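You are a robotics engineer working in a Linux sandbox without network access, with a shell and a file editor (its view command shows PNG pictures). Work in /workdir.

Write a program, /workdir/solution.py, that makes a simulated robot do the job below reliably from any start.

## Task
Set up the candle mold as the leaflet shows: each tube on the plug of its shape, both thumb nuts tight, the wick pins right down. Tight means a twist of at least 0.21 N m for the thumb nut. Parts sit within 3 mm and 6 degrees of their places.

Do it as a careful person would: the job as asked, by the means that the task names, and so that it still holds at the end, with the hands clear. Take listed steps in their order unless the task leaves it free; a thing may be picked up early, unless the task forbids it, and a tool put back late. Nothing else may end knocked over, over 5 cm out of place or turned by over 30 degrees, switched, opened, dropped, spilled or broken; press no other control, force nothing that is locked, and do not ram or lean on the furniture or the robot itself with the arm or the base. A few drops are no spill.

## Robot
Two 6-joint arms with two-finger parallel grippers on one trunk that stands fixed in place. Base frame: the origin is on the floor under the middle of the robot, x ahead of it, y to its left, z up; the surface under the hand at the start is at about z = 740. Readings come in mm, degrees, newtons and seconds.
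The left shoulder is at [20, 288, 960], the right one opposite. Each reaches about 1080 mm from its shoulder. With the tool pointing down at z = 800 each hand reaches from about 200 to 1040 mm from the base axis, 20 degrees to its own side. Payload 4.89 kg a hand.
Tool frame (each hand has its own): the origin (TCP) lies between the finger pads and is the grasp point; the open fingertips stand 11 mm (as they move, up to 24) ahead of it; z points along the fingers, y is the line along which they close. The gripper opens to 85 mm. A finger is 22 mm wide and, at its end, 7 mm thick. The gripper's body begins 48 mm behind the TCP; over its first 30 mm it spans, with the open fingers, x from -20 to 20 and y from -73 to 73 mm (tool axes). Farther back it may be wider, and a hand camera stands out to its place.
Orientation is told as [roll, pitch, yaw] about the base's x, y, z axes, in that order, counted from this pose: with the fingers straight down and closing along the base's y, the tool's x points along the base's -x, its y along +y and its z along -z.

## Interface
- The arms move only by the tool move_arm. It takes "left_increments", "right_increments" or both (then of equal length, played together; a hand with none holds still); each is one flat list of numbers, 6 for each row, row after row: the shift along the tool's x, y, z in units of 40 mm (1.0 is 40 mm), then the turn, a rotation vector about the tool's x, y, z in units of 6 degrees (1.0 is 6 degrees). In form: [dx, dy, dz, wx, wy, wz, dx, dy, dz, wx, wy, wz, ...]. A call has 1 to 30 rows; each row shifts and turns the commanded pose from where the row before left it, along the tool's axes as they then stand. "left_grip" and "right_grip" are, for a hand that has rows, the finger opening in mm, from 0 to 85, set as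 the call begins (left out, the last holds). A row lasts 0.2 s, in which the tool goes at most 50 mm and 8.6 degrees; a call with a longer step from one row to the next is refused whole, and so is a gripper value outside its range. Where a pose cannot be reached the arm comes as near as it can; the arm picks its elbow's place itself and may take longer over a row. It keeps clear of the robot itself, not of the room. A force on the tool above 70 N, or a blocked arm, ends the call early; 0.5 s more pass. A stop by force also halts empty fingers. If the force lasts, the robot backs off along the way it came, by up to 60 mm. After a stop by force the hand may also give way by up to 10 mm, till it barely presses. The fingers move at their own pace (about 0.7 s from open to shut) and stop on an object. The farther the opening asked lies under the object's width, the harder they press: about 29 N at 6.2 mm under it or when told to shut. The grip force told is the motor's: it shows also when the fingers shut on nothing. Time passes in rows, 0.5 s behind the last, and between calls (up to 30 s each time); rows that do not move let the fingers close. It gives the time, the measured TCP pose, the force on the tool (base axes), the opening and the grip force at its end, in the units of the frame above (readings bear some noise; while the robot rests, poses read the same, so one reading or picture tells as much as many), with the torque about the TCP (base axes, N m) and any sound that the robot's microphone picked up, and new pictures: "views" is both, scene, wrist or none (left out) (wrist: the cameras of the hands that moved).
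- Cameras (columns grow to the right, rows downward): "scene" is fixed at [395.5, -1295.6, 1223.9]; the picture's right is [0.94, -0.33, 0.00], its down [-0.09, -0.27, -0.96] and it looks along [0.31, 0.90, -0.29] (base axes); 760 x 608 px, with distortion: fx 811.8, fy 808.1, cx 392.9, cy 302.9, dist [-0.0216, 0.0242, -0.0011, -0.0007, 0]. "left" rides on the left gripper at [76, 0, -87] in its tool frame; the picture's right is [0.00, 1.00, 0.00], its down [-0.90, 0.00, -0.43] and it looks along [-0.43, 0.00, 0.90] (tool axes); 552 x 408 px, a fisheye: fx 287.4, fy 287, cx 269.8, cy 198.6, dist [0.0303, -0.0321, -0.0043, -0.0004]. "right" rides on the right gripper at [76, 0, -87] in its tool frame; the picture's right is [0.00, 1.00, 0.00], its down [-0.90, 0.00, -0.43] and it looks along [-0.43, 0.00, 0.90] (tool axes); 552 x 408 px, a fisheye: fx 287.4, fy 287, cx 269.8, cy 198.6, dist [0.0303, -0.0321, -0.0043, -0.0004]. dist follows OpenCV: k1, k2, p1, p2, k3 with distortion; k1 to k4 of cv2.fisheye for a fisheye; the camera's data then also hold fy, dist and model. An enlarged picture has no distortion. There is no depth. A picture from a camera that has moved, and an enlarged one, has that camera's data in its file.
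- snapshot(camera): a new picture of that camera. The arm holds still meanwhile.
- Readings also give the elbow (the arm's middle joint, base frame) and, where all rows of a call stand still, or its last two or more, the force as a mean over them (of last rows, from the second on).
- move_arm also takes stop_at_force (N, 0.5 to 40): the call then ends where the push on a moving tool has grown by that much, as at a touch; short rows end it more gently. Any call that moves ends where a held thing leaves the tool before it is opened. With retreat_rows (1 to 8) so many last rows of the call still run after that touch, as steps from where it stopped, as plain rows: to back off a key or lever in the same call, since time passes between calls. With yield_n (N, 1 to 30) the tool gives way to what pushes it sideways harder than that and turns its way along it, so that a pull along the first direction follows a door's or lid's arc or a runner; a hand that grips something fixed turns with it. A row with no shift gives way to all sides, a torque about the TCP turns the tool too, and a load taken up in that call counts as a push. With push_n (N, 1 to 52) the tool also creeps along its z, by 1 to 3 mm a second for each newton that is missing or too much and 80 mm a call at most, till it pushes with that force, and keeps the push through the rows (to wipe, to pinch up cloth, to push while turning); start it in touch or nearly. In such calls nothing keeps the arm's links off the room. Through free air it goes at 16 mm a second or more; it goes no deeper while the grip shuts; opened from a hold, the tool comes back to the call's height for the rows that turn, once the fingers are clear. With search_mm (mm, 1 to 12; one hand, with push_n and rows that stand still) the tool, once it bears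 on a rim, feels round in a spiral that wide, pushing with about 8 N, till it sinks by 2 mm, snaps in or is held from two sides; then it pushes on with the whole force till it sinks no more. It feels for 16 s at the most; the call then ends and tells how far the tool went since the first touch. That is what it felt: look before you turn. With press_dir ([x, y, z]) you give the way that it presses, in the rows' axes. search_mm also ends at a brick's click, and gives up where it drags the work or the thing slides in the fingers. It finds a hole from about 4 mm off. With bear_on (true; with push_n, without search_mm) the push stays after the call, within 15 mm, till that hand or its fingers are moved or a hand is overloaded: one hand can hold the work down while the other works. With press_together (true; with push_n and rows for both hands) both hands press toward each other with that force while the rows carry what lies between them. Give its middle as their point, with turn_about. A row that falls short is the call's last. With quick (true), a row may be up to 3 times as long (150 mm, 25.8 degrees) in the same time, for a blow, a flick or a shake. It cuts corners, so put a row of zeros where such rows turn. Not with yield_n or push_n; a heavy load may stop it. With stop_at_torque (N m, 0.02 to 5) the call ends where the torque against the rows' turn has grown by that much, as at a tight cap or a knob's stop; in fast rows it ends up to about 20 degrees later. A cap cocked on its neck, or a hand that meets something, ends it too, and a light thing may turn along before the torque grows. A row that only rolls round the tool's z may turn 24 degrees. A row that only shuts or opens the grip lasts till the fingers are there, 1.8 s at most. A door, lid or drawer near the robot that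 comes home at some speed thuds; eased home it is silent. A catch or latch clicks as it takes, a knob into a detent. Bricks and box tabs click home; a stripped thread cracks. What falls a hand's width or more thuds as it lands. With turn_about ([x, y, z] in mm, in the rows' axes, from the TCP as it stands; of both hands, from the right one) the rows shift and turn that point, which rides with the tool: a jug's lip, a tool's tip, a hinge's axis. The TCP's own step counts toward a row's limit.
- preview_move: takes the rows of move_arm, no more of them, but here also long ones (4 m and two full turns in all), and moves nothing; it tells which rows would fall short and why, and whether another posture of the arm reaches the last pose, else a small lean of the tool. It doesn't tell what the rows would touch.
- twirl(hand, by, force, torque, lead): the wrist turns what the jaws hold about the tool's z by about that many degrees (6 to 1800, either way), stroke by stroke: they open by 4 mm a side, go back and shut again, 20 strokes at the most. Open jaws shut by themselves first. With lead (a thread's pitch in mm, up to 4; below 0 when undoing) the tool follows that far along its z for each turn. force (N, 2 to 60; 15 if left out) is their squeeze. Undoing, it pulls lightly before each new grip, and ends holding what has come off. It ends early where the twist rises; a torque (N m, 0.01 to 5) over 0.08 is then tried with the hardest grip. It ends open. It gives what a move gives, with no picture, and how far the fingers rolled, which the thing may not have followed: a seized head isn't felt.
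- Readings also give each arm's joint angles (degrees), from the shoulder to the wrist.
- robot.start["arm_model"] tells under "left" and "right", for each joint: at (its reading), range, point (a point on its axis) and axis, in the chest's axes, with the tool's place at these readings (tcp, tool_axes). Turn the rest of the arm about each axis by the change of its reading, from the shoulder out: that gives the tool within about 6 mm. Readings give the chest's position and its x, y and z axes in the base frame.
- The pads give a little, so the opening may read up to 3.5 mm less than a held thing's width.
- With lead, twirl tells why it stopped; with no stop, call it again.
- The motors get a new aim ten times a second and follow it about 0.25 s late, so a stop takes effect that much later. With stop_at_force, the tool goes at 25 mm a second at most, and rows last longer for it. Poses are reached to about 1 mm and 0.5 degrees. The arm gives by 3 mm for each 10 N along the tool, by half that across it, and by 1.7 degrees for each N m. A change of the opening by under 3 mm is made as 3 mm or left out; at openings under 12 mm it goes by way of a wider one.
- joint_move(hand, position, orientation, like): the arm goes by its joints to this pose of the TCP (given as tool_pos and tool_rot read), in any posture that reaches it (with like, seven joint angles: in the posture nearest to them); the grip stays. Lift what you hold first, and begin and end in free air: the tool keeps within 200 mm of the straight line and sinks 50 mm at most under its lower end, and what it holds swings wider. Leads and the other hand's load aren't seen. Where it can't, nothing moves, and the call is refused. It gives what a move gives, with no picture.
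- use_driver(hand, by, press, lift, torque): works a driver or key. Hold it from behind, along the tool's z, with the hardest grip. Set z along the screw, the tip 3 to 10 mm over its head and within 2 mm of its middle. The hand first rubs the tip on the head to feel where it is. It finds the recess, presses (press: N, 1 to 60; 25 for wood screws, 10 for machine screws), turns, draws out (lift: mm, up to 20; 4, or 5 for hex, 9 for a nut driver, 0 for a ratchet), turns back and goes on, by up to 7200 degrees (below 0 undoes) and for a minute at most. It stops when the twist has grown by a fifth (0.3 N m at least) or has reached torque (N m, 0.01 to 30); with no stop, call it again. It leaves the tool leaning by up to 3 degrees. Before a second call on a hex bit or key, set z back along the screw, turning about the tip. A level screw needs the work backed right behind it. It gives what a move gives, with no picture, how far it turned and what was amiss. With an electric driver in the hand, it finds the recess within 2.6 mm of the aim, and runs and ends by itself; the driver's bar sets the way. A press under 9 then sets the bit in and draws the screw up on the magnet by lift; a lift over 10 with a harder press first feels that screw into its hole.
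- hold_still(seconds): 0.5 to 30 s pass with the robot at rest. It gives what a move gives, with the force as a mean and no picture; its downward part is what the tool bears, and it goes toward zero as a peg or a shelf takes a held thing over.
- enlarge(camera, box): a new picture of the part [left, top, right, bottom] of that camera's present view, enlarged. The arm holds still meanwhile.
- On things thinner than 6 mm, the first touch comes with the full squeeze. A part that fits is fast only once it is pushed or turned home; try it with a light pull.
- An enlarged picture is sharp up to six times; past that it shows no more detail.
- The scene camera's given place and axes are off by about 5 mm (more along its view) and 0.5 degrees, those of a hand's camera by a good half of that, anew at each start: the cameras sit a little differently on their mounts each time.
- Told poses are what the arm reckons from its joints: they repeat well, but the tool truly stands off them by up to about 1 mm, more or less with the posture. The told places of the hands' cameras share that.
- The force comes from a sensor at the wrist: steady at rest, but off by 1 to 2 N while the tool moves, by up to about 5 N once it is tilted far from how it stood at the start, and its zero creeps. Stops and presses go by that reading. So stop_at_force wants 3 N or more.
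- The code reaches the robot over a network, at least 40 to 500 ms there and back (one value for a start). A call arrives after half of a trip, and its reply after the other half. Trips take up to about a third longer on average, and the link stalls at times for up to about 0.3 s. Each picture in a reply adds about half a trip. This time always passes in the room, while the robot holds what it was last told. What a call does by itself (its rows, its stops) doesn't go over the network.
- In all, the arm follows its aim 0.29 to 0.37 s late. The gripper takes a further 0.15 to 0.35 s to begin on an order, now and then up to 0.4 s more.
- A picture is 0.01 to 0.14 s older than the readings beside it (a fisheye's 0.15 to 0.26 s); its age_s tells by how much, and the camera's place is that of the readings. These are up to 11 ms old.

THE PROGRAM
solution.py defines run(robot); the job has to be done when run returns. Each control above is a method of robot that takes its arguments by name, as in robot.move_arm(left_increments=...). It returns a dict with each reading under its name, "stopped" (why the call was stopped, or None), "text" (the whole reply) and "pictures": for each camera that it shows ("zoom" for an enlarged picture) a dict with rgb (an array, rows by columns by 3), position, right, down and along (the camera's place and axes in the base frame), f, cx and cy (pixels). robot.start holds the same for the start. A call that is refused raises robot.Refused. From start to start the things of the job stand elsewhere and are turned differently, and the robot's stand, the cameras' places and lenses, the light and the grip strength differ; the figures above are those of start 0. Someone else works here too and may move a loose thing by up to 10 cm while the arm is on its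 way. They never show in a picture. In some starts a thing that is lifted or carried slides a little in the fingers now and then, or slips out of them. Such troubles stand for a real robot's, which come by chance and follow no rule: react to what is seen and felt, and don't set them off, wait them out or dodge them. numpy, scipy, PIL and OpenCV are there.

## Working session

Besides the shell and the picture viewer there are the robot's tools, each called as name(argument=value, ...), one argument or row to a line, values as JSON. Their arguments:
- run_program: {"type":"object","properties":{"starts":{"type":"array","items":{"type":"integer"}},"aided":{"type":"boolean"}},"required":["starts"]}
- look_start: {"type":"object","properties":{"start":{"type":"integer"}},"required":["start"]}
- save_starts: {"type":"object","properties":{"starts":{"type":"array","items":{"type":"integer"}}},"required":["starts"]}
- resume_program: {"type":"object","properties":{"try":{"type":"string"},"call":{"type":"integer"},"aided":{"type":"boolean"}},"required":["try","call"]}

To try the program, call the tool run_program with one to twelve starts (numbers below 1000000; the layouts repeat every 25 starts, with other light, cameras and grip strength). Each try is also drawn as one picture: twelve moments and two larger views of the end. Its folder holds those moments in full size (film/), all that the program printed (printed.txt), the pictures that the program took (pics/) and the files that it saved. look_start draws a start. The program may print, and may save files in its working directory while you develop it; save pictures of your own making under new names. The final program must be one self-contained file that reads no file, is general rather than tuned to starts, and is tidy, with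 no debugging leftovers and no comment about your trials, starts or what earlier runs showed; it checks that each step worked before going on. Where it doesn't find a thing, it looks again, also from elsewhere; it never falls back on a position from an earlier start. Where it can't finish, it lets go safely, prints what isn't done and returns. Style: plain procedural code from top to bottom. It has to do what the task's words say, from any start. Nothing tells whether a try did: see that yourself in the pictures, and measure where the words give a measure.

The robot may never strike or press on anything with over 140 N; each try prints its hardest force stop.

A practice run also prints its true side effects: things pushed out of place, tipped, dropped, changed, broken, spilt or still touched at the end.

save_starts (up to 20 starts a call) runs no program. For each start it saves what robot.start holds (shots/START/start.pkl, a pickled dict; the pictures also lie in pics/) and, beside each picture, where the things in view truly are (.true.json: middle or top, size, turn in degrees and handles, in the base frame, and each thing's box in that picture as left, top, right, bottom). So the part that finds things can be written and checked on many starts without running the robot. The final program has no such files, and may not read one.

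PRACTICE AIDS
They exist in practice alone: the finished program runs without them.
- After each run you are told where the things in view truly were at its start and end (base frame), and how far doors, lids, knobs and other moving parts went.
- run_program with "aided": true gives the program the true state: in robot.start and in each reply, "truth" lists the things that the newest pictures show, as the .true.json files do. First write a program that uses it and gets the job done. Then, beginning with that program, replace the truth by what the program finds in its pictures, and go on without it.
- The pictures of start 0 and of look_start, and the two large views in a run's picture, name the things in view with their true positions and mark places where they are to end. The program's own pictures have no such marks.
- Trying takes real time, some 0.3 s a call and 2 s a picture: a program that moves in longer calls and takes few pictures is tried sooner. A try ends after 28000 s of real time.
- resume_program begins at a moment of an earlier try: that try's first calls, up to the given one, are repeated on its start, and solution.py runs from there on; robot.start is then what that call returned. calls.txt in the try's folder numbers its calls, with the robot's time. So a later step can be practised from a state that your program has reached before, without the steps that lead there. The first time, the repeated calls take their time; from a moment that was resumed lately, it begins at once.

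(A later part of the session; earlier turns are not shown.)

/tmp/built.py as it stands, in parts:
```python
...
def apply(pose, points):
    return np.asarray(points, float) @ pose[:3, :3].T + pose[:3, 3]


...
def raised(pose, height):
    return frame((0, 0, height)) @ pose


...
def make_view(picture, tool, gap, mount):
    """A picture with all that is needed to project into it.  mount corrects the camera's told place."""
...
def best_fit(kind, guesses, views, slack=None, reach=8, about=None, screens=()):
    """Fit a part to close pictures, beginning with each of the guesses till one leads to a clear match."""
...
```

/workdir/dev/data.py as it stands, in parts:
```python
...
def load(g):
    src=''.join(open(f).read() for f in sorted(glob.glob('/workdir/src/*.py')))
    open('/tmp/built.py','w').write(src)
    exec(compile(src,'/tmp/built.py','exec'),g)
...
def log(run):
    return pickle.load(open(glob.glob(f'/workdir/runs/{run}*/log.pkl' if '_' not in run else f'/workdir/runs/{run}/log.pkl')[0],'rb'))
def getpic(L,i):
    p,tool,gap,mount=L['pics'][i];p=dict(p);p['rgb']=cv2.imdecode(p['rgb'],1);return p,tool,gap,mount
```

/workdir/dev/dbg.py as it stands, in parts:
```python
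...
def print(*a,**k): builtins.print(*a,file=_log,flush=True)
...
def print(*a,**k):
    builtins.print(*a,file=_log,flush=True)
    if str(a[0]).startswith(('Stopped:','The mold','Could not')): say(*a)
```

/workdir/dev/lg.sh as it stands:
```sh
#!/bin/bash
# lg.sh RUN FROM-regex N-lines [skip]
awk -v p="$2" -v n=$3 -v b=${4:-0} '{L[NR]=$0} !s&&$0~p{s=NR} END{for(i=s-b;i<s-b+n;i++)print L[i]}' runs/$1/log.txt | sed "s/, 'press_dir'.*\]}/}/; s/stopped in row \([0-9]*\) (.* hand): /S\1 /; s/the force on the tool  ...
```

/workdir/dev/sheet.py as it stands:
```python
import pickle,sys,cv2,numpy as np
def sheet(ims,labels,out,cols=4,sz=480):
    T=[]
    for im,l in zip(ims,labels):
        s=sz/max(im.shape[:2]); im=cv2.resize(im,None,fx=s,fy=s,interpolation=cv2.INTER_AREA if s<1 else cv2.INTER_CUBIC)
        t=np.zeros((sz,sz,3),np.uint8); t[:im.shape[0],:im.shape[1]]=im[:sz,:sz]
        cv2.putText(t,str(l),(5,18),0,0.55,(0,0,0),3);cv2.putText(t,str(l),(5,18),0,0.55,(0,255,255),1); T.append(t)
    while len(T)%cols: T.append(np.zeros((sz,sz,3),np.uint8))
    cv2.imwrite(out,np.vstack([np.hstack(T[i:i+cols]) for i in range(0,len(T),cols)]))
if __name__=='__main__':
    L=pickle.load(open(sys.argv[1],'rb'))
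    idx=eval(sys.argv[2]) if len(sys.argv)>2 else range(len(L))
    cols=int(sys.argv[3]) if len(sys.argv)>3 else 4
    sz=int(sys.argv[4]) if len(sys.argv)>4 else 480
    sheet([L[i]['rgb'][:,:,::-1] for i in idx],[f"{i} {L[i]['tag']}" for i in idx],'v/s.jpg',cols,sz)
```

```bash
cd /workdir && cat dev/draw.py dev/t_firm.py dev/inject.py; ls runs/034_start64; dev/lg.sh 034_start64 'mark [0-9]+ pin' 90 0
```

```text
import sys;sys.path.insert(0,'/workdir/dev')
from data import *
from sheet import sheet
load(globals())
def overlay(view,kind,pose,screens=(),size=520,crop=True):
    im=np.clip(view.image,0,255).astype(np.uint8)[:,:,::-1]
    e=find_edges(view,kind,pose,.6,screens)
    if e is None: return im
    u=project(view,e.points);lo=np.maximum(u.min(0)-12,0).astype(int);hi=(u.max(0)+12).astype(int)
    if not crop: lo=np.array([0,0]);hi=np.array(im.shape[1::-1])
    im=im[lo[1]:hi[1],lo[0]:hi[0]];k=size/max(im.shape[:2]);im=cv2.resize(im,None,fx=k,fy=k,interpolation=cv2.INTER_CUBIC)
    j=np.arange(len(u)),(e.clarity/(1+(e.offset/(.1+.5*e.grain[:,None]))**2)**2).argmax(1)
    for p,o,g,c in zip((u-lo+.5)*k,e.offset[j],e.grain,e.clarity[j]):
        cv2.circle(im,(int(p[0]),int(p[1])),1,(0,255,0) if c>0 and abs(o)<.1+.5*g else (255,255,0) if c>0 and abs(o)<.3+1.5*g else (0,0,255),-1)
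    return im
if __name__=='__main__':
    L=log(sys.argv[1]);ims=[];lab=[]
    for n in eval(sys.argv[2]):
        F=L['fits'][n]
        for i in F['views']:
            p,tool,gap,mount=getpic(L,i);v=make_view(p,tool,gap,F['mount']@mount)
            ims.append(overlay(v,F['kind'],F['pose'],F['screens'],crop=False));lab.append(f"f{n} p{i} {F['kind']} {F['share']:.2f}")
    sheet(ims,lab,'/workdir/v/s.jpg',min(3,len(ims)),520)
import sys,re,glob;sys.path.insert(0,'/workdir/dev')
from data import *
load(globals())
from collections import defaultdict
D=defaultdict(list)
for d in sorted(glob.glob('/workdir/runs/'+sys.argv[1])):
    r=d.split('/')[-1];L=log(r);lines=open(d+'/log.txt').read().split('\n')
    for i,l in enumerate(lines):
        m=re.search(r'fit#(\d+) ',l)
        if not m: continue
        F=L['fits'][int(m[1])];vs=[make_view(*getpic(L,j)) for j in F['views']]
        M=fit(F['kind'],F['guess'],vs,F['slack'],F['reach'],F['about'],F['screens'],F['mount_slack'])
        ctx='hand' if 'in hand' in lines[i+1] else 'nut' if ' left ' in lines[i+1][:8] else 'loose' if F['pose'][2,3]<753 and F['kind']!='base' else 'mold'
        D[F['kind'],ctx].append((round(M.firmness,2),round(M.share,2),r[-2:],int(m[1])))
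for k in sorted(D):
    a=sorted(D[k]);print(k,len(a),'med',a[len(a)//2][0],' '.join(f'{f:.2f}/{s:.2f}@{r}#{n}' for f,s,r,n in a[:int(sys.argv[2])]))
# development only: drop parts at random
def _inject():
    ml=globals()['measure_load'];done=set();R=SimpleNamespace(rng=None)
    P={'seal':.4,'bar':.4,'nut':.6,'pin':.5}
    def g(hand):
        part=state.held[hand]
        if R.rng is None: R.rng=np.random.default_rng(int(state.base.pose[0,3]*100))
        rng=R.rng
        if part.order not in done:
            done.add(part.order)
            if rng.random()<P.get(part.kind,.35):
                t=tool_of(hand);low=(t@part.in_hand)[2,3]-TABLE
                if rng.random()<.55:
                    move(hand,raised(t,rng.uniform(50,150)-low),step=15);how='near'
                    if part.kind in('nut',*TUBES): move(hand,leaned(hand,tool_of(hand),rng.uniform(0,30)))
                else:
                    f=rng.uniform(.1,.8);d=(place_of(part,0,0)[:3,3]-t[:3,3])*(f,f,0)
                    move(hand,within_reach(hand,frame(d)@t),step=25);how='way%.1f'%f
                set_gap(hand,min(85,gap_of(hand)+8));set_gap(hand,0)
                raise Trouble(f'DROP {part.kind} {how}')
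        return ml(hand)
    globals()['measure_load']=g
_inject()
calls.txt
film
film.png
log.pkl
log.txt
pics
printed.txt
solution.py
== mark 382 pin t=926 real=870
pin grip 3.9 right 15.0 [917.68 -222.39 866. 179.95 0.53 180. ]
 fit#569 pin pics[80] share 0.80 [917.82 -225.75 746.18 -1.55 0.04 -0.01] d [-0.96 -3.46 0.39 -1.6 0.57 -0.01]
 t945 right {'right_grip': 0.0} [918.1, -223.3, 866.5] F [-0.1, 1.2, 0.5] M [-0.16, 0.02, 0.02] gap 14.8 26.0 
 fit#571 whole pin pics[81] share 0.92 [924.13 -223.82 898.67 -0.28 -2.94 -0.21] d [-1.96 0.39 -0.18 0.62 0.96 0. ]
 in hand [1.96 0.39 120.38 -179.38 -0.96 180. ] gap 14.8 25.7
 fit#573 bar pics[82] share 0.83 [680.41 101.6 839.03 -0.01 -0.01 -90.39] d [0.28 -0.21 0.03 -0.01 -0.01 -0.36]
 fit#583 whole pin pics[83] share 0.63 [709.09 198.35 859.05 -0.22 -5.96 44.77] d [10.28 -0.31 -0.47 -0.13 -5.92 0.07]
 in hand [-8.32 0.09 121.03 -179.51 4.96 179.99] gap 14.8 25.5
 hover [-69.47 -0.56 119.19 -0.11 0.03 135.15]
 t980 right {'saf': 5} [681.4, 173.6, 970.8] F [-0.8, 1.5, 0.4] M [-0.14, -0.1, 0.03] gap 14.8 26.5 S2 
 t986 right {'push_n': 4} [681.1, 173.8, 970.7] F [-0.2, 1.4, 4.4] M [-0.13, -0.01, 0.02] gap 14.8 25.5 
 t988 right {'saf': 5} [680.4, 173.5, 970.1] F [-0.7, 1.2, 0.3] M [-0.15, -0.06, 0.03] gap 14.8 26.1 S2 
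 t994 right {'push_n': 4} [681.0, 173.5, 970.0] F [-0.5, 1.4, 3.4] M [-0.1, 0.0, 0.02] gap 14.8 25.8 
 t995 right {'saf': 5} [680.9, 173.5, 970.0] F [-0.3, 1.2, 1.1] M [-0.08, -0.03, 0.02] gap 14.8 25.1 S2 
 t1001 right {'push_n': 4} [680.8, 173.8, 969.8] F [0.4, 0.9, 4.3] M [-0.18, -0.08, 0.02] gap 14.8 25.5 
 t1003 right {'saf': 5} [680.6, 173.8, 969.8] F [-0.1, 1.7, 1.2] M [-0.21, 0.0, 0.01] gap 14.8 25.6 S2 
 t1009 right {'push_n': 4} [681.4, 173.9, 969.6] F [0.4, 1.1, 3.4] M [-0.17, -0.05, 0.02] gap 14.8 25.7 
 t1010 right {'saf': 5} [681.1, 173.9, 969.6] F [-0.5, 1.5, 0.9] M [-0.11, -0.07, 0.03] gap 14.8 26.5 S2 
 touch False [-70.02 -0.41 108.29 -0.11 -0.07 135.15]
 TROUBLE t1012 n414 the wick pin did not go down
== mark 416 pin t=1016 real=954
 fit#600 bar pics[84] share 0.88 [680.69 101.8 838.99 -0. -0. -90.37] d [-0.22 0.29 -0.01 -0. -0. 0.02]
 fit#612 whole pin pics[85] share 0.55 [645.33 191.76 855.34 0.09 -5.77 149.69] d [12.64 1.15 -4.23 0.5 -5.52 -0.03]
 in hand [-21.27 1.27 124.13 -179. 10.47 -179.93] gap 14.8 25.3
 hover [-70.07 0.26 118.77 0.39 -0.07 -119.99]
 t1036 right {'saf': 5} [680.8, 172.8, 890.5] F [0.4, 2.1, -0.2] M [-0.28, 0.08, -0.03] gap 14.4 25.6 S11 
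 t1042 right {'push_n': 4} [681.8, 172.2, 883.3] F [4.0, -0.3, 3.6] M [-0.35, -0.12, -0.02] gap 14.4 25.9 
 touch True [-70.07 3.45 17. -0.1 0.43 -119.9 ]
 t1046 right {'right_grip': 26.4} [682.0, 172.1, 882.8] F [0.2, 1.6, 0.0] M [-0.19, 0.06, 0.0] gap 26.4 0.0 
 fit#625 pin pics[86] share 0.09 [680.88 172.08 761.64 0.05 0.19 149.63] d [0.36 -0.11 3.65 0.05 0.19 0. ]
 TROUBLE t1048 n429 the wick pin does not sit in its place
== mark 431 pin t=1051 real=988
 found pin:table pin:table pin:table
pin grip 7.2 right 15.0 [911.38 -122.93 866.79 -179.74 7.08 -164.97]
 fit#1175 pin pics[93] share 0.61 [914.02 -125.66 744.87 -1.49 0.03 0.01] d [2.05 -2.33 -0.67 -1.01 -0.8 0.01]
 t1132 right {'right_grip': 0.0} [911.7, -123.2, 866.3] F [0.6, 1.0, 0.2] M [-0.12, 0.13, 0.02] gap 14.8 25.5 
 fit#1195 whole pin pics[94] share 0.77 [913.85 -126.16 896.18 -1.67 2.09 -0.17] d [-0.87 -0.36 -2.92 -0.32 2.04 -0.04]
 in hand [15.81 -0.12 123.14 177.58 -9.77 -164.74] gap 14.8 25.7
 fit#1198 bar pics[95] share 0.76 [680.05 102.15 838.98 0. 0. -90.31] d [0.95 -1.24 -0.02 0. 0. -0.22]
 fit#1200 whole pin pics[96] share 0.87 [708.47 171.59 859.29 -0.19 0.07 -15.63] d [0.4 -0.4 0.01 -0.07 -0.06 -0.05]
 in hand [15.52 -0.61 123.18 177.49 -9.71 -164.7 ] gap 14.8 25.4
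 hover [-69.79 -0.44 119.71 -0.19 0.07 75.17]
 t1161 right {'saf': 5} [675.9, 173.0, 889.7] F [1.2, 0.4, -1.0] M [-0.12, 0.05, 0.0] gap 14.4 26.0 S11 
 t1167 right {'push_n': 4} [676.1, 172.8, 887.2] F [4.7, 1.2, 4.8] M [-0.17, 0.17, -0.01] gap 14.4 25.9 
 t1169 right {'saf': 12} [676.1, 173.0, 886.9] F [2.7, -0.3, 0.9] M [-0.16, 0.11, -0.01] gap 14.4 26.0 S1 
 t1175 right {'push_n': 4} [676.6, 173.0, 886.2] F [3.1, 0.2, 3.3] M [-0.23, 0.12, -0.02] gap 14.4 25.9 
 t1177 right {'saf': 12} [676.5, 172.9, 886.0] F [3.0, 0.0, 1.0] M [-0.21, 0.13, -0.01] gap 14.4 26.1 S1 
 t1183 right {'push_n': 4} [676.3, 172.9, 885.4] F [6.3, 0.4, 3.9] M [-0.21, 0.07, -0.02] gap 14.4 25.3 
 t1190 right {'push_n': 4} [676.6, 172.6, 881.8] F [6.6, 1.7, 1.9] M [-0.14, 0.05, -0.01] gap 14.4 25.6 
 touch True [-69.82 2.81 15.83 0.17 -0.14 74.92]
 t1194 right {'right_grip': 26.4} [676.8, 172.6, 879.5] F [0.5, 2.0, 0.4] M [-0.25, 0.13, -0.02] gap 26.4 0.0 
 fit#1201 pin pics[97] share 0.55 [680.71 172.03 756.43 0.06 0.06 -15.31] d [0.31 -0.04 -1.55 0.06 0.06 0. ]
== mark 473 pin t=1196 real=1116
pin grip 3.4 right 15.0 [911.76 -175.06 865.84 -179.86 1.6 -180. ]
 fit#1203 pin pics[98] share 0.78 [914.28 -175.7 745.77 -0.08 -1.2 0. ] d [-0.83 -0.34 0.11 0.06 0.4 0. ]
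 t1210 right {'right_grip': 0.0} [911.5, -175.2, 866.2] F [0.0, 0.9, 0.2] M [-0.1, 0.05, 0.02] gap 14.8 25.7 
 fit#1205 whole pin pics[99] share 0.91 [922.04 -174.01 899.26 0.92 -4.62 -0.1 ] d [-0.35 -0.78 -0.15 0.02 0.28 -0. ]
 in hand [0.35 -0.78 120.35 -179.98 -0.28 -180. ] gap 14.8 25.8
 fit#1208 bar pics[100] share 0.78 [680.19 101.24 839.02 -0. -0. -90.37] d [0.9 0.14 0.02 -0. -0. -0.06]
 fit#1209 whole pin pics[101] share 0.88 [705.44 115.26 859.03 -0.04 -0.11 29.7 ] d [-0.02 0.31 -0.52 0.15 0.11 0. ]
 in hand [0.37 -0.47 120.88 -179.84 -0.39 -180. ] gap 14.8 26.1
 hover [0.19 -0.35 118.91 -0.03 -0.11 120.06]
 t1238 right {'saf': 5} [679.1, 101.7, 878.2] F [0.9, 1.5, 1.0] M [-0.02, 0.03, 0.03] gap 14.8 25.8 S11 
 touch True [-0.41 0.21 17.31 0.07 -0.31 120.06]
 t1239 right {'right_grip': 26.8} [678.6, 101.0, 878.4] F [-0.3, 1.0, -0.1] M [-0.1, 0.02, 0.03] gap 26.8 0.1 
 fit#1211 pin pics[102] share 0.66 [679.73 101.72 758. 0.21 -0.04 29.63] d [-0.16 0.65 -0.02 0.21 -0.04 -0. ]
== mark 491 pin t=1242 real=1148
pin grip 13.5 left 15.0 [702.8 168.14 866.07 -179.95 0.06 -180. ]
 fit#1214 pin pics[103] share 0.35 [703.51 168.62 745.96 -0.09 -0.06 0. ] d [0.6 0.58 0.09 -0.04 -0. 0. ]
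 TROUBLE t1254 n494 the wick pin is not where it was seen
== mark 496 pin t=1258 real=1157
 found pin:table[901. -688. 768. 101. 1. 87.]
pin grip 42.8 right 15.0 [992.05 -692.63 768.65 180. -30. -3.17]
 fit#1757 pin pics[110, 111] share 0.20 [898.04 -698.76 738.76 85.07 1.06 91.41] d [-10.82 -29.84 3.3 -16.46 4.28 -1.01]
 TROUBLE t1329 n515 the wick pin is not where it was seen
== mark 517 pin t=1333 real=1211
 found pin:table[735. 70. 756. 94. 0. -177.]
pin grip 982.7 right 4 [733.58 94.06 775.54 180. 0. -87.02]
 fit#2337 pin pics[118, 119] share 0.25 [732.27 68.59 754.53 90.36 0.44 179.98] d [2.63 -1.11 -1.34 -3.91 -3.03 0.1 ]
 TROUBLE t1407 n536 the wick pin is not where it was seen
== mark 538 pin t=1411 real=1265
 found pin:table[647. 51. 769. 92. -1. 175.]
pin grip 995.0 right 4 [650.39 90.04 788.79 180. 0. -94.61]
 fit#2896 pin pics[126, 127] share 0.82 [659.45 51.86 746.05 82.37 0.18 -179.51] d [-12.31 -22.52 2.31 -9.29 5.1 -0.87]
pin grip 1309.2 right 4 [659.17 82.55 771.75 -180. 0. 90.52]
 t1494 right {'saf': 8, 'right_grip': 16.0} [659.9, 82.5, 875.5] F [-0.7, 0.4, 1.7] M [-0.05, 0.05, 0.02] gap 16.1 0.2 S6 
 TROUBLE t1494 n558 S6 
== mark 560 pin t=1497 real=1328
pin grip 1324.0 left 4 [659.17 82.55 771.75 -180. 0. 90.52]
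```

```bash
cd /workdir && dev/lg.sh 034_start58 'mark [0-9]+ seal' 50 0
```

```text
== mark 34 seal t=95 real=108
seal grip 3.5 right 58.0 [708.11 -359.94 773.37 -179.97 0.07 179.15]
 fit#148 seal pics[16] share 0.81 [708.33 -360.29 753.94 -0.13 0.02 -0.84] d [0.2 -0.33 1.27 -0.1 0.09 0. ]
 t126 right {'right_grip': 51.0} [708.2, -360.3, 775.3] F [-0.6, 0.4, 2.3] M [-0.02, -0.09, 0.02] gap 52.4 5.0 
 fit#150 seal pics[17] share 0.81 [707.76 -360.38 898.49 0.04 0.09 -0.87] d [0.41 -0.03 -5.31 0.14 0.19 0.03]
 in hand [-0.41 -0.02 26.01 -179.86 -0.19 179.97] gap 52.4 4.2
 fit#152 base pics[18] share 0.90 [714.61 -52.53 740.03 0.03 0.03 8.18] d [-0.09 0.15 0.03 0.03 0.03 0.06]
 fit#156 seal pics[19] share 0.70 [715.06 -52.53 878.94 0.22 0.34 8.07] d [-0.19 -0.31 0.05 -0.01 0.15 0.05]
 in hand [-0.23 -0.3 25.96 -179.88 -0.34 179.93] gap 52.4 4.1
 hover [0.18 0.29 139.32 -0.21 0.01 -0.11]
 t158 right {'saf': 5} [714.4, -52.1, 897.0] F [-0.5, -0.2, -0.1] M [0.03, -0.08, 0.0] gap 51.3 0.2 S2 
 TROUBLE t158 n57 the seal left the fingers
== mark 59 seal t=160 real=155
 found seal:lost round:table hex:table square:table bar:table nut:table nut:table pin:table pin:table pin:table
 TROUBLE t198 n72 a seal is not to be seen
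== mark 74 seal t=216 real=204
 found seal:lost round:table hex:table square:table bar:table nut:table nut:table pin:table pin:table pin:table
 TROUBLE t259 n88 a seal is not to be seen
== mark 90 seal t=278 real=258
 found seal:lost round:table hex:table square:table bar:table nut:table nut:table pin:table pin:table pin:table
 TROUBLE t319 n104 a seal is not to be seen
== mark 106 seal t=337 real=306
 found seal:lost round:table hex:table square:table bar:table nut:table nut:table pin:table pin:table pin:table
 TROUBLE t379 n120 a seal is not to be seen
== mark 122 seal t=396 real=353
 found seal:lost round:table hex:table square:table bar:table nut:table nut:table pin:table pin:table pin:table
 TROUBLE t438 n136 a seal is not to be seen
== mark 138 seal t=454 real=402
 found seal:lost round:table hex:table square:table bar:table nut:table nut:table pin:table pin:table pin:table
 TROUBLE t498 n152 a seal is not to be seen
== mark 154 seal t=515 real=457
 found seal:lost round:table hex:table square:table bar:table nut:table nut:table pin:table pin:table pin:table
 TROUBLE t556 n168 a seal is not to be seen
== mark 170 seal t=574 real=510
 found seal:lost round:table hex:table square:table bar:table nut:table nut:table pin:table pin:table pin:table
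 TROUBLE t616 n184 a seal is not to be seen
== mark 186 seal t=634 real=564
 found seal:lost round:table hex:table square:table bar:table nut:table nut:table pin:table pin:table pin:table
 TROUBLE t676 n200 a seal is not to be seen
== mark 202 seal t=694 real=620
 found seal:lost round:table hex:table square:table bar:table nut:table nut:table pin:table pin:table pin:table
 TROUBLE t737 n216 a seal is not to be seen
== mark 218 seal t=754 real=673
 found seal:lost round:table hex:table square:table bar:table nut:table nut:table pin:table pin:table pin:table
 TROUBLE t795 n232 a seal is not to be seen
Stopped: a seal is not to be seen. Not in place: seal, round tube, hexagonal tube, square tube, clamp bar, thumb nut, thumb nut, wick pin, wick pin, wick pin. The th
```

```bash
cd /workdir && cat dev/data.py && cat > dev/t_gauge.py <<'EOF'
import sys,re,glob;sys.path.insert(0,'/workdir/dev')
from data import *
load(globals())
np.set_printoptions(precision=1,suppress=True,linewidth=170)
for d in sorted(glob.glob('/workdir/runs/'+sys.argv[1])):
    r=d.split('/')[-1];L=log(r);lines=open(d+'/log.txt').read().split('\n');first=None
    for i,l in enumerate(lines):
        if l.startswith('pin grip'): first=None
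        m=re.search(r'fit#(\d+) whole pin',l)
        if not m: continue
        n=int(m[1]);F=L['fits'][n];v=make_view(*getpic(L,F['views'][0]))
        if first is None:
            k=n
            while L['fits'][k-1]['kind']=='whole pin' and L['fits'][k-1]['views']==F['views']: k-=1
            first=inv(v.tool)@L['fits'][k]['guess'];continue
        ih=inv(v.tool)@F['pose']
        # gauged: tip as far from the TCP as at the grip
        err=norm(ih[:3,3])-norm(first[:3,3])
        g=raised(F['pose'],err)
        M=best_fit('whole pin',[g],[v],(4,4,.3,2,2,.01),6,g)
        hd=lambda T:apply(T,(0,0,102))
        ih2=inv(v.tool)@M.pose
        print(r[-2:],n,'err %.1f'%err,'sh %.2f>%.2f f%.2f'%(F['share'],M.share,M.firmness),'head d',hd(ih)-hd(first),hd(ih2)-hd(first),'tip',(ih2-ih)[:3,3])
EOF
python3 dev/t_gauge.py '034*'
```

```text
import os;os.environ["OMP_NUM_THREADS"]=os.environ["OPENBLAS_NUM_THREADS"]="1"
import json,pickle,glob,numpy as np,sys,os
np.set_printoptions(suppress=True,linewidth=200,precision=2)
AB={'mold base':'base','mold seal':'seal','clamp bar':'bar','parts rest':'rest','thumb nut':'nut','wick pin':'pin','hexagonal mold tube':'hex','round mold tube':'round','square mold tube':'square'}
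def truth(s):
    seen={}
    for c in('scene','left','right'):
        for t in json.load(open(f'/workdir/shots/{s%25}/pics/000_{c}.true.json'))['things']:
            t['kind']=AB.get(t['name'],t['name']); seen[(t['name'],tuple(t['centre']))]=t
    return list(seen.values())
def survey(s):
    return pickle.load(open(glob.glob(f'/workdir/runs/00[67]_start{s}/log.pkl')[0],'rb'))
STARTS=[s for s in range(25) if s!=12]
def load(g):
    src=''.join(open(f).read() for f in sorted(glob.glob('/workdir/src/*.py')))
    open('/tmp/built.py','w').write(src)
    exec(compile(src,'/tmp/built.py','exec'),g)
import cv2
def log(run):
    return pickle.load(open(glob.glob(f'/workdir/runs/{run}*/log.pkl' if '_' not in run else f'/workdir/runs/{run}/log.pkl')[0],'rb'))
def getpic(L,i):
    p,tool,gap,mount=L['pics'][i];p=dict(p);p['rgb']=cv2.imdecode(p['rgb'],1);return p,tool,gap,mount
56 435 err -0.3 sh 0.80>0.80 f0.56 head d [ 0.2 -0.2 -0.3] [-0.  -0.2  0. ] tip [-0.1  0.   0.3]
56 445 err -0.4 sh 0.84>0.83 f0.64 head d [-0.6 -0.  -0.4] [-0.8 -0.1  0. ] tip [-0.2  0.   0.5]
56 456 err 3.5 sh 0.73>0.70 f0.31 head d [-2.  -0.4  3.5] [-0.  -0.3 -0. ] tip [ 1.3  0.1 -3.5]
56 509 err 3.3 sh 0.76>0.76 f0.52 head d [-1.4 -0.2  3.3] [ 0.5 -0.1 -0. ] tip [ 1.1  0.1 -3.3]
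57 549 err 0.3 sh 0.85>0.85 f0.72 head d [-0.7  0.4  0.3] [-0.6  0.4  0. ] tip [ 0.1 -0.  -0.3]
57 582 err 7.3 sh 0.85>0.82 f0.71 head d [-4.4  0.1  7.3] [ 0.2  0.1 -0.1] tip [ 2.6 -0.1 -7.3]
57 585 err 7.6 sh 0.86>0.81 f0.75 head d [-5.2  0.4  7.4] [-0.5  0.4 -0. ] tip [ 2.9 -0.1 -7.5]
57 589 err 6.9 sh 0.80>0.79 f0.60 head d [-4.6  0.2  6.8] [-0.3  0.1 -0.1] tip [ 2.6 -0.1 -6.9]
57 1166 err 3.2 sh 0.78>0.76 f0.65 head d [-2.   0.3  3.2] [-0.   0.3 -0. ] tip [ 1.2 -0.  -3.2]
57 1196 err -0.7 sh 0.84>0.82 f0.80 head d [-1.4 -0.8  0. ] [-2.5 -0.9  1.9] tip [-0.1  0.   1. ]
59 351 err -0.2 sh 0.74>0.74 f0.33 head d [-0.2 -0.4 -0.2] [-0.4 -0.4 -0. ] tip [-0.1 -0.   0.2]
59 406 err -0.3 sh 0.81>0.81 f0.50 head d [ 0.7 -0.5 -0.4] [ 0.5 -0.5 -0. ] tip [-0.1 -0.   0.4]
59 416 err -0.1 sh 0.88>0.88 f0.65 head d [ 0.1 -0.4 -0.1] [-0.  -0.4 -0. ] tip [-0.   0.   0.1]
60 471 err 0.1 sh 0.87>0.87 f0.61 head d [-0.8  0.7  0.2] [-0.7  0.7  0. ] tip [ 0.1 -0.  -0.1]
60 481 err -0.1 sh 0.94>0.94 f0.93 head d [ 0.3  0.4 -0. ] [0.2 0.4 0.1] tip [-0.  -0.   0.1]
60 491 err 0.4 sh 0.77>0.76 f0.71 head d [-0.5  0.8  0.4] [-0.2  0.8  0. ] tip [ 0.2 -0.  -0.4]
61 578 err 0.3 sh 0.91>0.91 f0.78 head d [0.4 0.  0.3] [ 0.6 -0.  -0. ] tip [ 0.1  0.  -0.3]
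61 610 err 4.1 sh 0.89>0.91 f0.76 head d [-0.6  0.3  4.1] [ 1.7  0.3 -0. ] tip [ 1.4 -0.  -4.1]
61 620 err 0.7 sh 0.88>0.88 f0.64 head d [1.1 0.2 0.6] [ 1.5  0.2 -0. ] tip [ 0.2  0.  -0.7]
62 567 err 3.4 sh 0.75>0.77 f0.53 head d [-2.   0.4  3.8] [ 0.4  0.6 -0.1] tip [ 1.1  0.  -3.6]
62 577 err -0.4 sh 0.79>0.78 f0.54 head d [ 0.2  0.5 -0.4] [-0.   0.5  0.1] tip [-0.1 -0.   0.4]
62 587 err 0.2 sh 0.81>0.82 f0.57 head d [0.4 0.4 0.2] [ 0.5  0.5 -0.1] tip [ 0.1 -0.  -0.2]
63 485 err 0.4 sh 0.79>0.77 f0.61 head d [0.1 0.3 0.4] [0.3 0.3 0. ] tip [ 0.1  0.  -0.4]
63 495 err 0.6 sh 0.84>0.84 f0.69 head d [0.6 0.7 0.6] [ 1.   0.7 -0.1] tip [ 0.2  0.  -0.7]
63 504 err -1.3 sh 0.91>0.92 f0.90 head d [-0.8  0.8 -1. ] [-1.8  0.8  0.7] tip [-0.3 -0.   1.5]
64 583 err 1.1 sh 0.63>0.63 f0.21 head d [ 0.5 -0.8  1.2] [ 1.1 -0.8  0.2] tip [ 0.4 -0.  -1.1]
64 612 err 5.7 sh 0.55>0.71 f0.53 head d [-2.7 -0.5  5.6] [0.3 0.5 0.4] tip [ 2.   0.  -5.4]
64 1200 err 2.9 sh 0.87>0.84 f0.79 head d [-2.5 -0.8  3.4] [-0.7 -1.   0.1] tip [ 0.8  0.  -3.1]
64 1209 err 0.7 sh 0.88>0.88 f0.85 head d [-0.3 -0.8  0.7] [ 0.1 -0.8  0. ] tip [ 0.2 -0.  -0.7]
65 445 err -0.1 sh 0.91>0.91 f0.75 head d [ 0.5  0.  -0.1] [ 0.4  0.  -0. ] tip [-0.  -0.   0.1]
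65 456 err 0.5 sh 0.90>0.91 f0.86 head d [ 0.4 -0.2  0.5] [ 0.7 -0.3 -0. ] tip [ 0.2  0.  -0.5]
65 466 err 0.6 sh 0.87>0.86 f0.69 head d [ 0.4 -0.1  0.6] [ 0.8 -0.  -0.1] tip [ 0.2  0.  -0.6]
66 387 err 0.4 sh 0.74>0.74 f0.51 head d [ 0.7 -0.7  0.3] [ 0.9 -0.7 -0.1] tip [ 0.1  0.  -0.4]
66 419 err 1.4 sh 0.80>0.80 f0.56 head d [ 1.1 -0.7  1.4] [ 1.9 -0.7  0. ] tip [ 0.5  0.  -1.4]
66 451 err 3.4 sh 0.89>0.87 f0.58 head d [-2.4 -0.7  3.7] [-0.2 -0.8 -0. ] tip [ 1.1  0.1 -3.6]
66 455 err 2.2 sh 0.82>0.84 f0.48 head d [-4.5 -0.4  2.7] [-3.1 -0.4  0.3] tip [ 0.7 -0.  -2.3]
66 460 err 5.2 sh 0.77>0.80 f0.55 head d [-7.2 -0.5  5.6] [-3.7 -0.5  0. ] tip [ 1.7 -0.  -5.4]
66 1070 err -3.6 sh 0.84>0.81 f0.13 head d [-2.4  1.1 -2.4] [-2.4  1.6  2.5] tip [-0. -0.  5.]
67 536 err 0.0 sh 0.95>0.93 f0.76 head d [0.1 1.2 0. ] [0.1 1.2 0. ] tip [ 0. -0. -0.]
67 563 err 4.4 sh 0.89>0.87 f0.67 head d [-1.9  1.1  4.7] [ 1.   1.1 -0.2] tip [ 1.3  0.  -4.7]
67 573 err -0.2 sh 0.76>0.76 f0.49 head d [-0.9 -0.6 -0.2] [-1.1 -0.6  0. ] tip [-0.1 -0.   0.2]
67 583 err 0.3 sh 0.82>0.82 f0.68 head d [0.  1.2 0.3] [0.2 1.2 0. ] tip [ 0.1 -0.  -0.3]
```

```bash
cd /workdir && python3 dev/draw.py 034_start64 "[571,583,612,1195,1200,1209]"
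```

```text
(no output)
```

View /workdir/v/s.jpg

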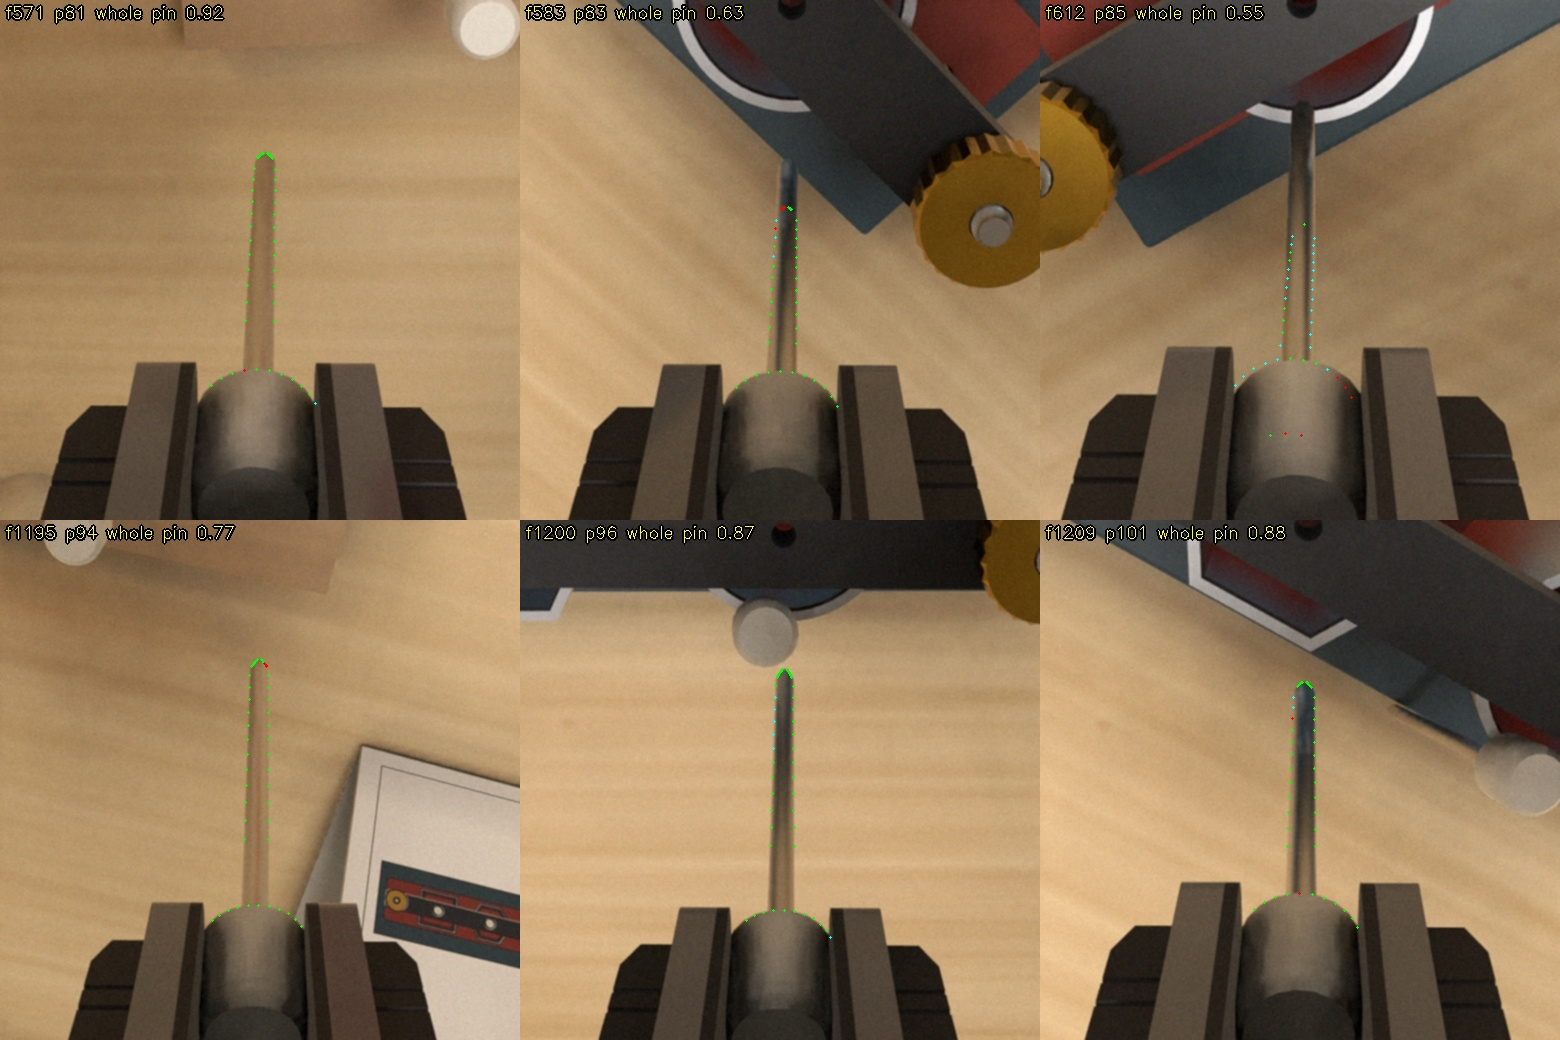

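```bash
cd /workdir && for d in runs/0{22,2[3-9],3[0-4]}_start*; do [ -f $d/log.txt ] || continue; awk -v d=$(basename $d) '/^== mark/{k=$4} k=="seal"&&/in hand/{gsub(/[][]/," ");s=s" "$5} k=="seal"&&/TROUBLE/{s=s" <"$6" "$7" "$8">"} k=="seal"&&/touch/{s=s" T:"$2} END{if(s~/2[3-9]\.|</)print d,s}' $d/log.txt | cut -c1-170; done; python3 dev/t_firm.py '034*' 5 | grep -E "^\('(bar|seal|base)" | cut -c1-200
```

```text
030_start50  21.67 <row 16 (right> 22.49 22.19 T:False <did not go> 21. T:True
030_start54  <way0.5  > 21.83 21.81 T:True
030_start55  <near  > <row 3 (right> 21.77 21.64 T:True
034_start58  26.01 25.96 <left the fingers> <is not to> <is not to> <is not to> <is not to> <is not to> <is not to> <is not to> <is not to> <is not to> <is not to> <is no
034_start59  23.36 23.42 T:True
034_start62  22.49 23.17 T:True
034_start67  <is not in> 20.69 20.59 T:True
('bar', 'loose') 14 med 0.87 0.00/0.58@57#210 0.00/0.59@57#329 0.00/0.62@57#272 0.48/0.78@65#342 0.79/0.88@67#374
('bar', 'mold') 2 med 0.88 0.73/0.82@64#224 0.88/0.94@66#208
('bar over mold', 'hand') 34 med 0.66 0.01/0.56@57#289 0.01/0.56@57#367 0.01/0.57@57#307 0.01/0.65@57#335 0.01/0.66@57#215
('bar over mold', 'mold') 53 med 0.82 0.62/0.78@64#1208 0.63/0.84@57#411 0.67/0.76@64#1198 0.68/0.78@64#241 0.70/0.82@67#571
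('base', 'mold') 87 med 0.85 0.49/0.85@60#179 0.60/0.90@64#509 0.63/0.75@60#199 0.63/0.90@56#184 0.64/0.90@59#301
('seal', 'hand') 24 med 0.38 0.16/0.58@64#183 0.24/0.72@59#161 0.27/0.63@57#165 0.27/0.70@60#165 0.29/0.60@64#171
('seal', 'loose') 3 med 0.48 0.48/0.74@64#159 0.48/0.84@59#158 0.58/0.84@66#148
('seal', 'mold') 22 med 0.6 0.02/0.11@67#162 0.46/0.66@64#191 0.47/0.68@63#181 0.49/0.71@62#179 0.49/0.72@59#185
```

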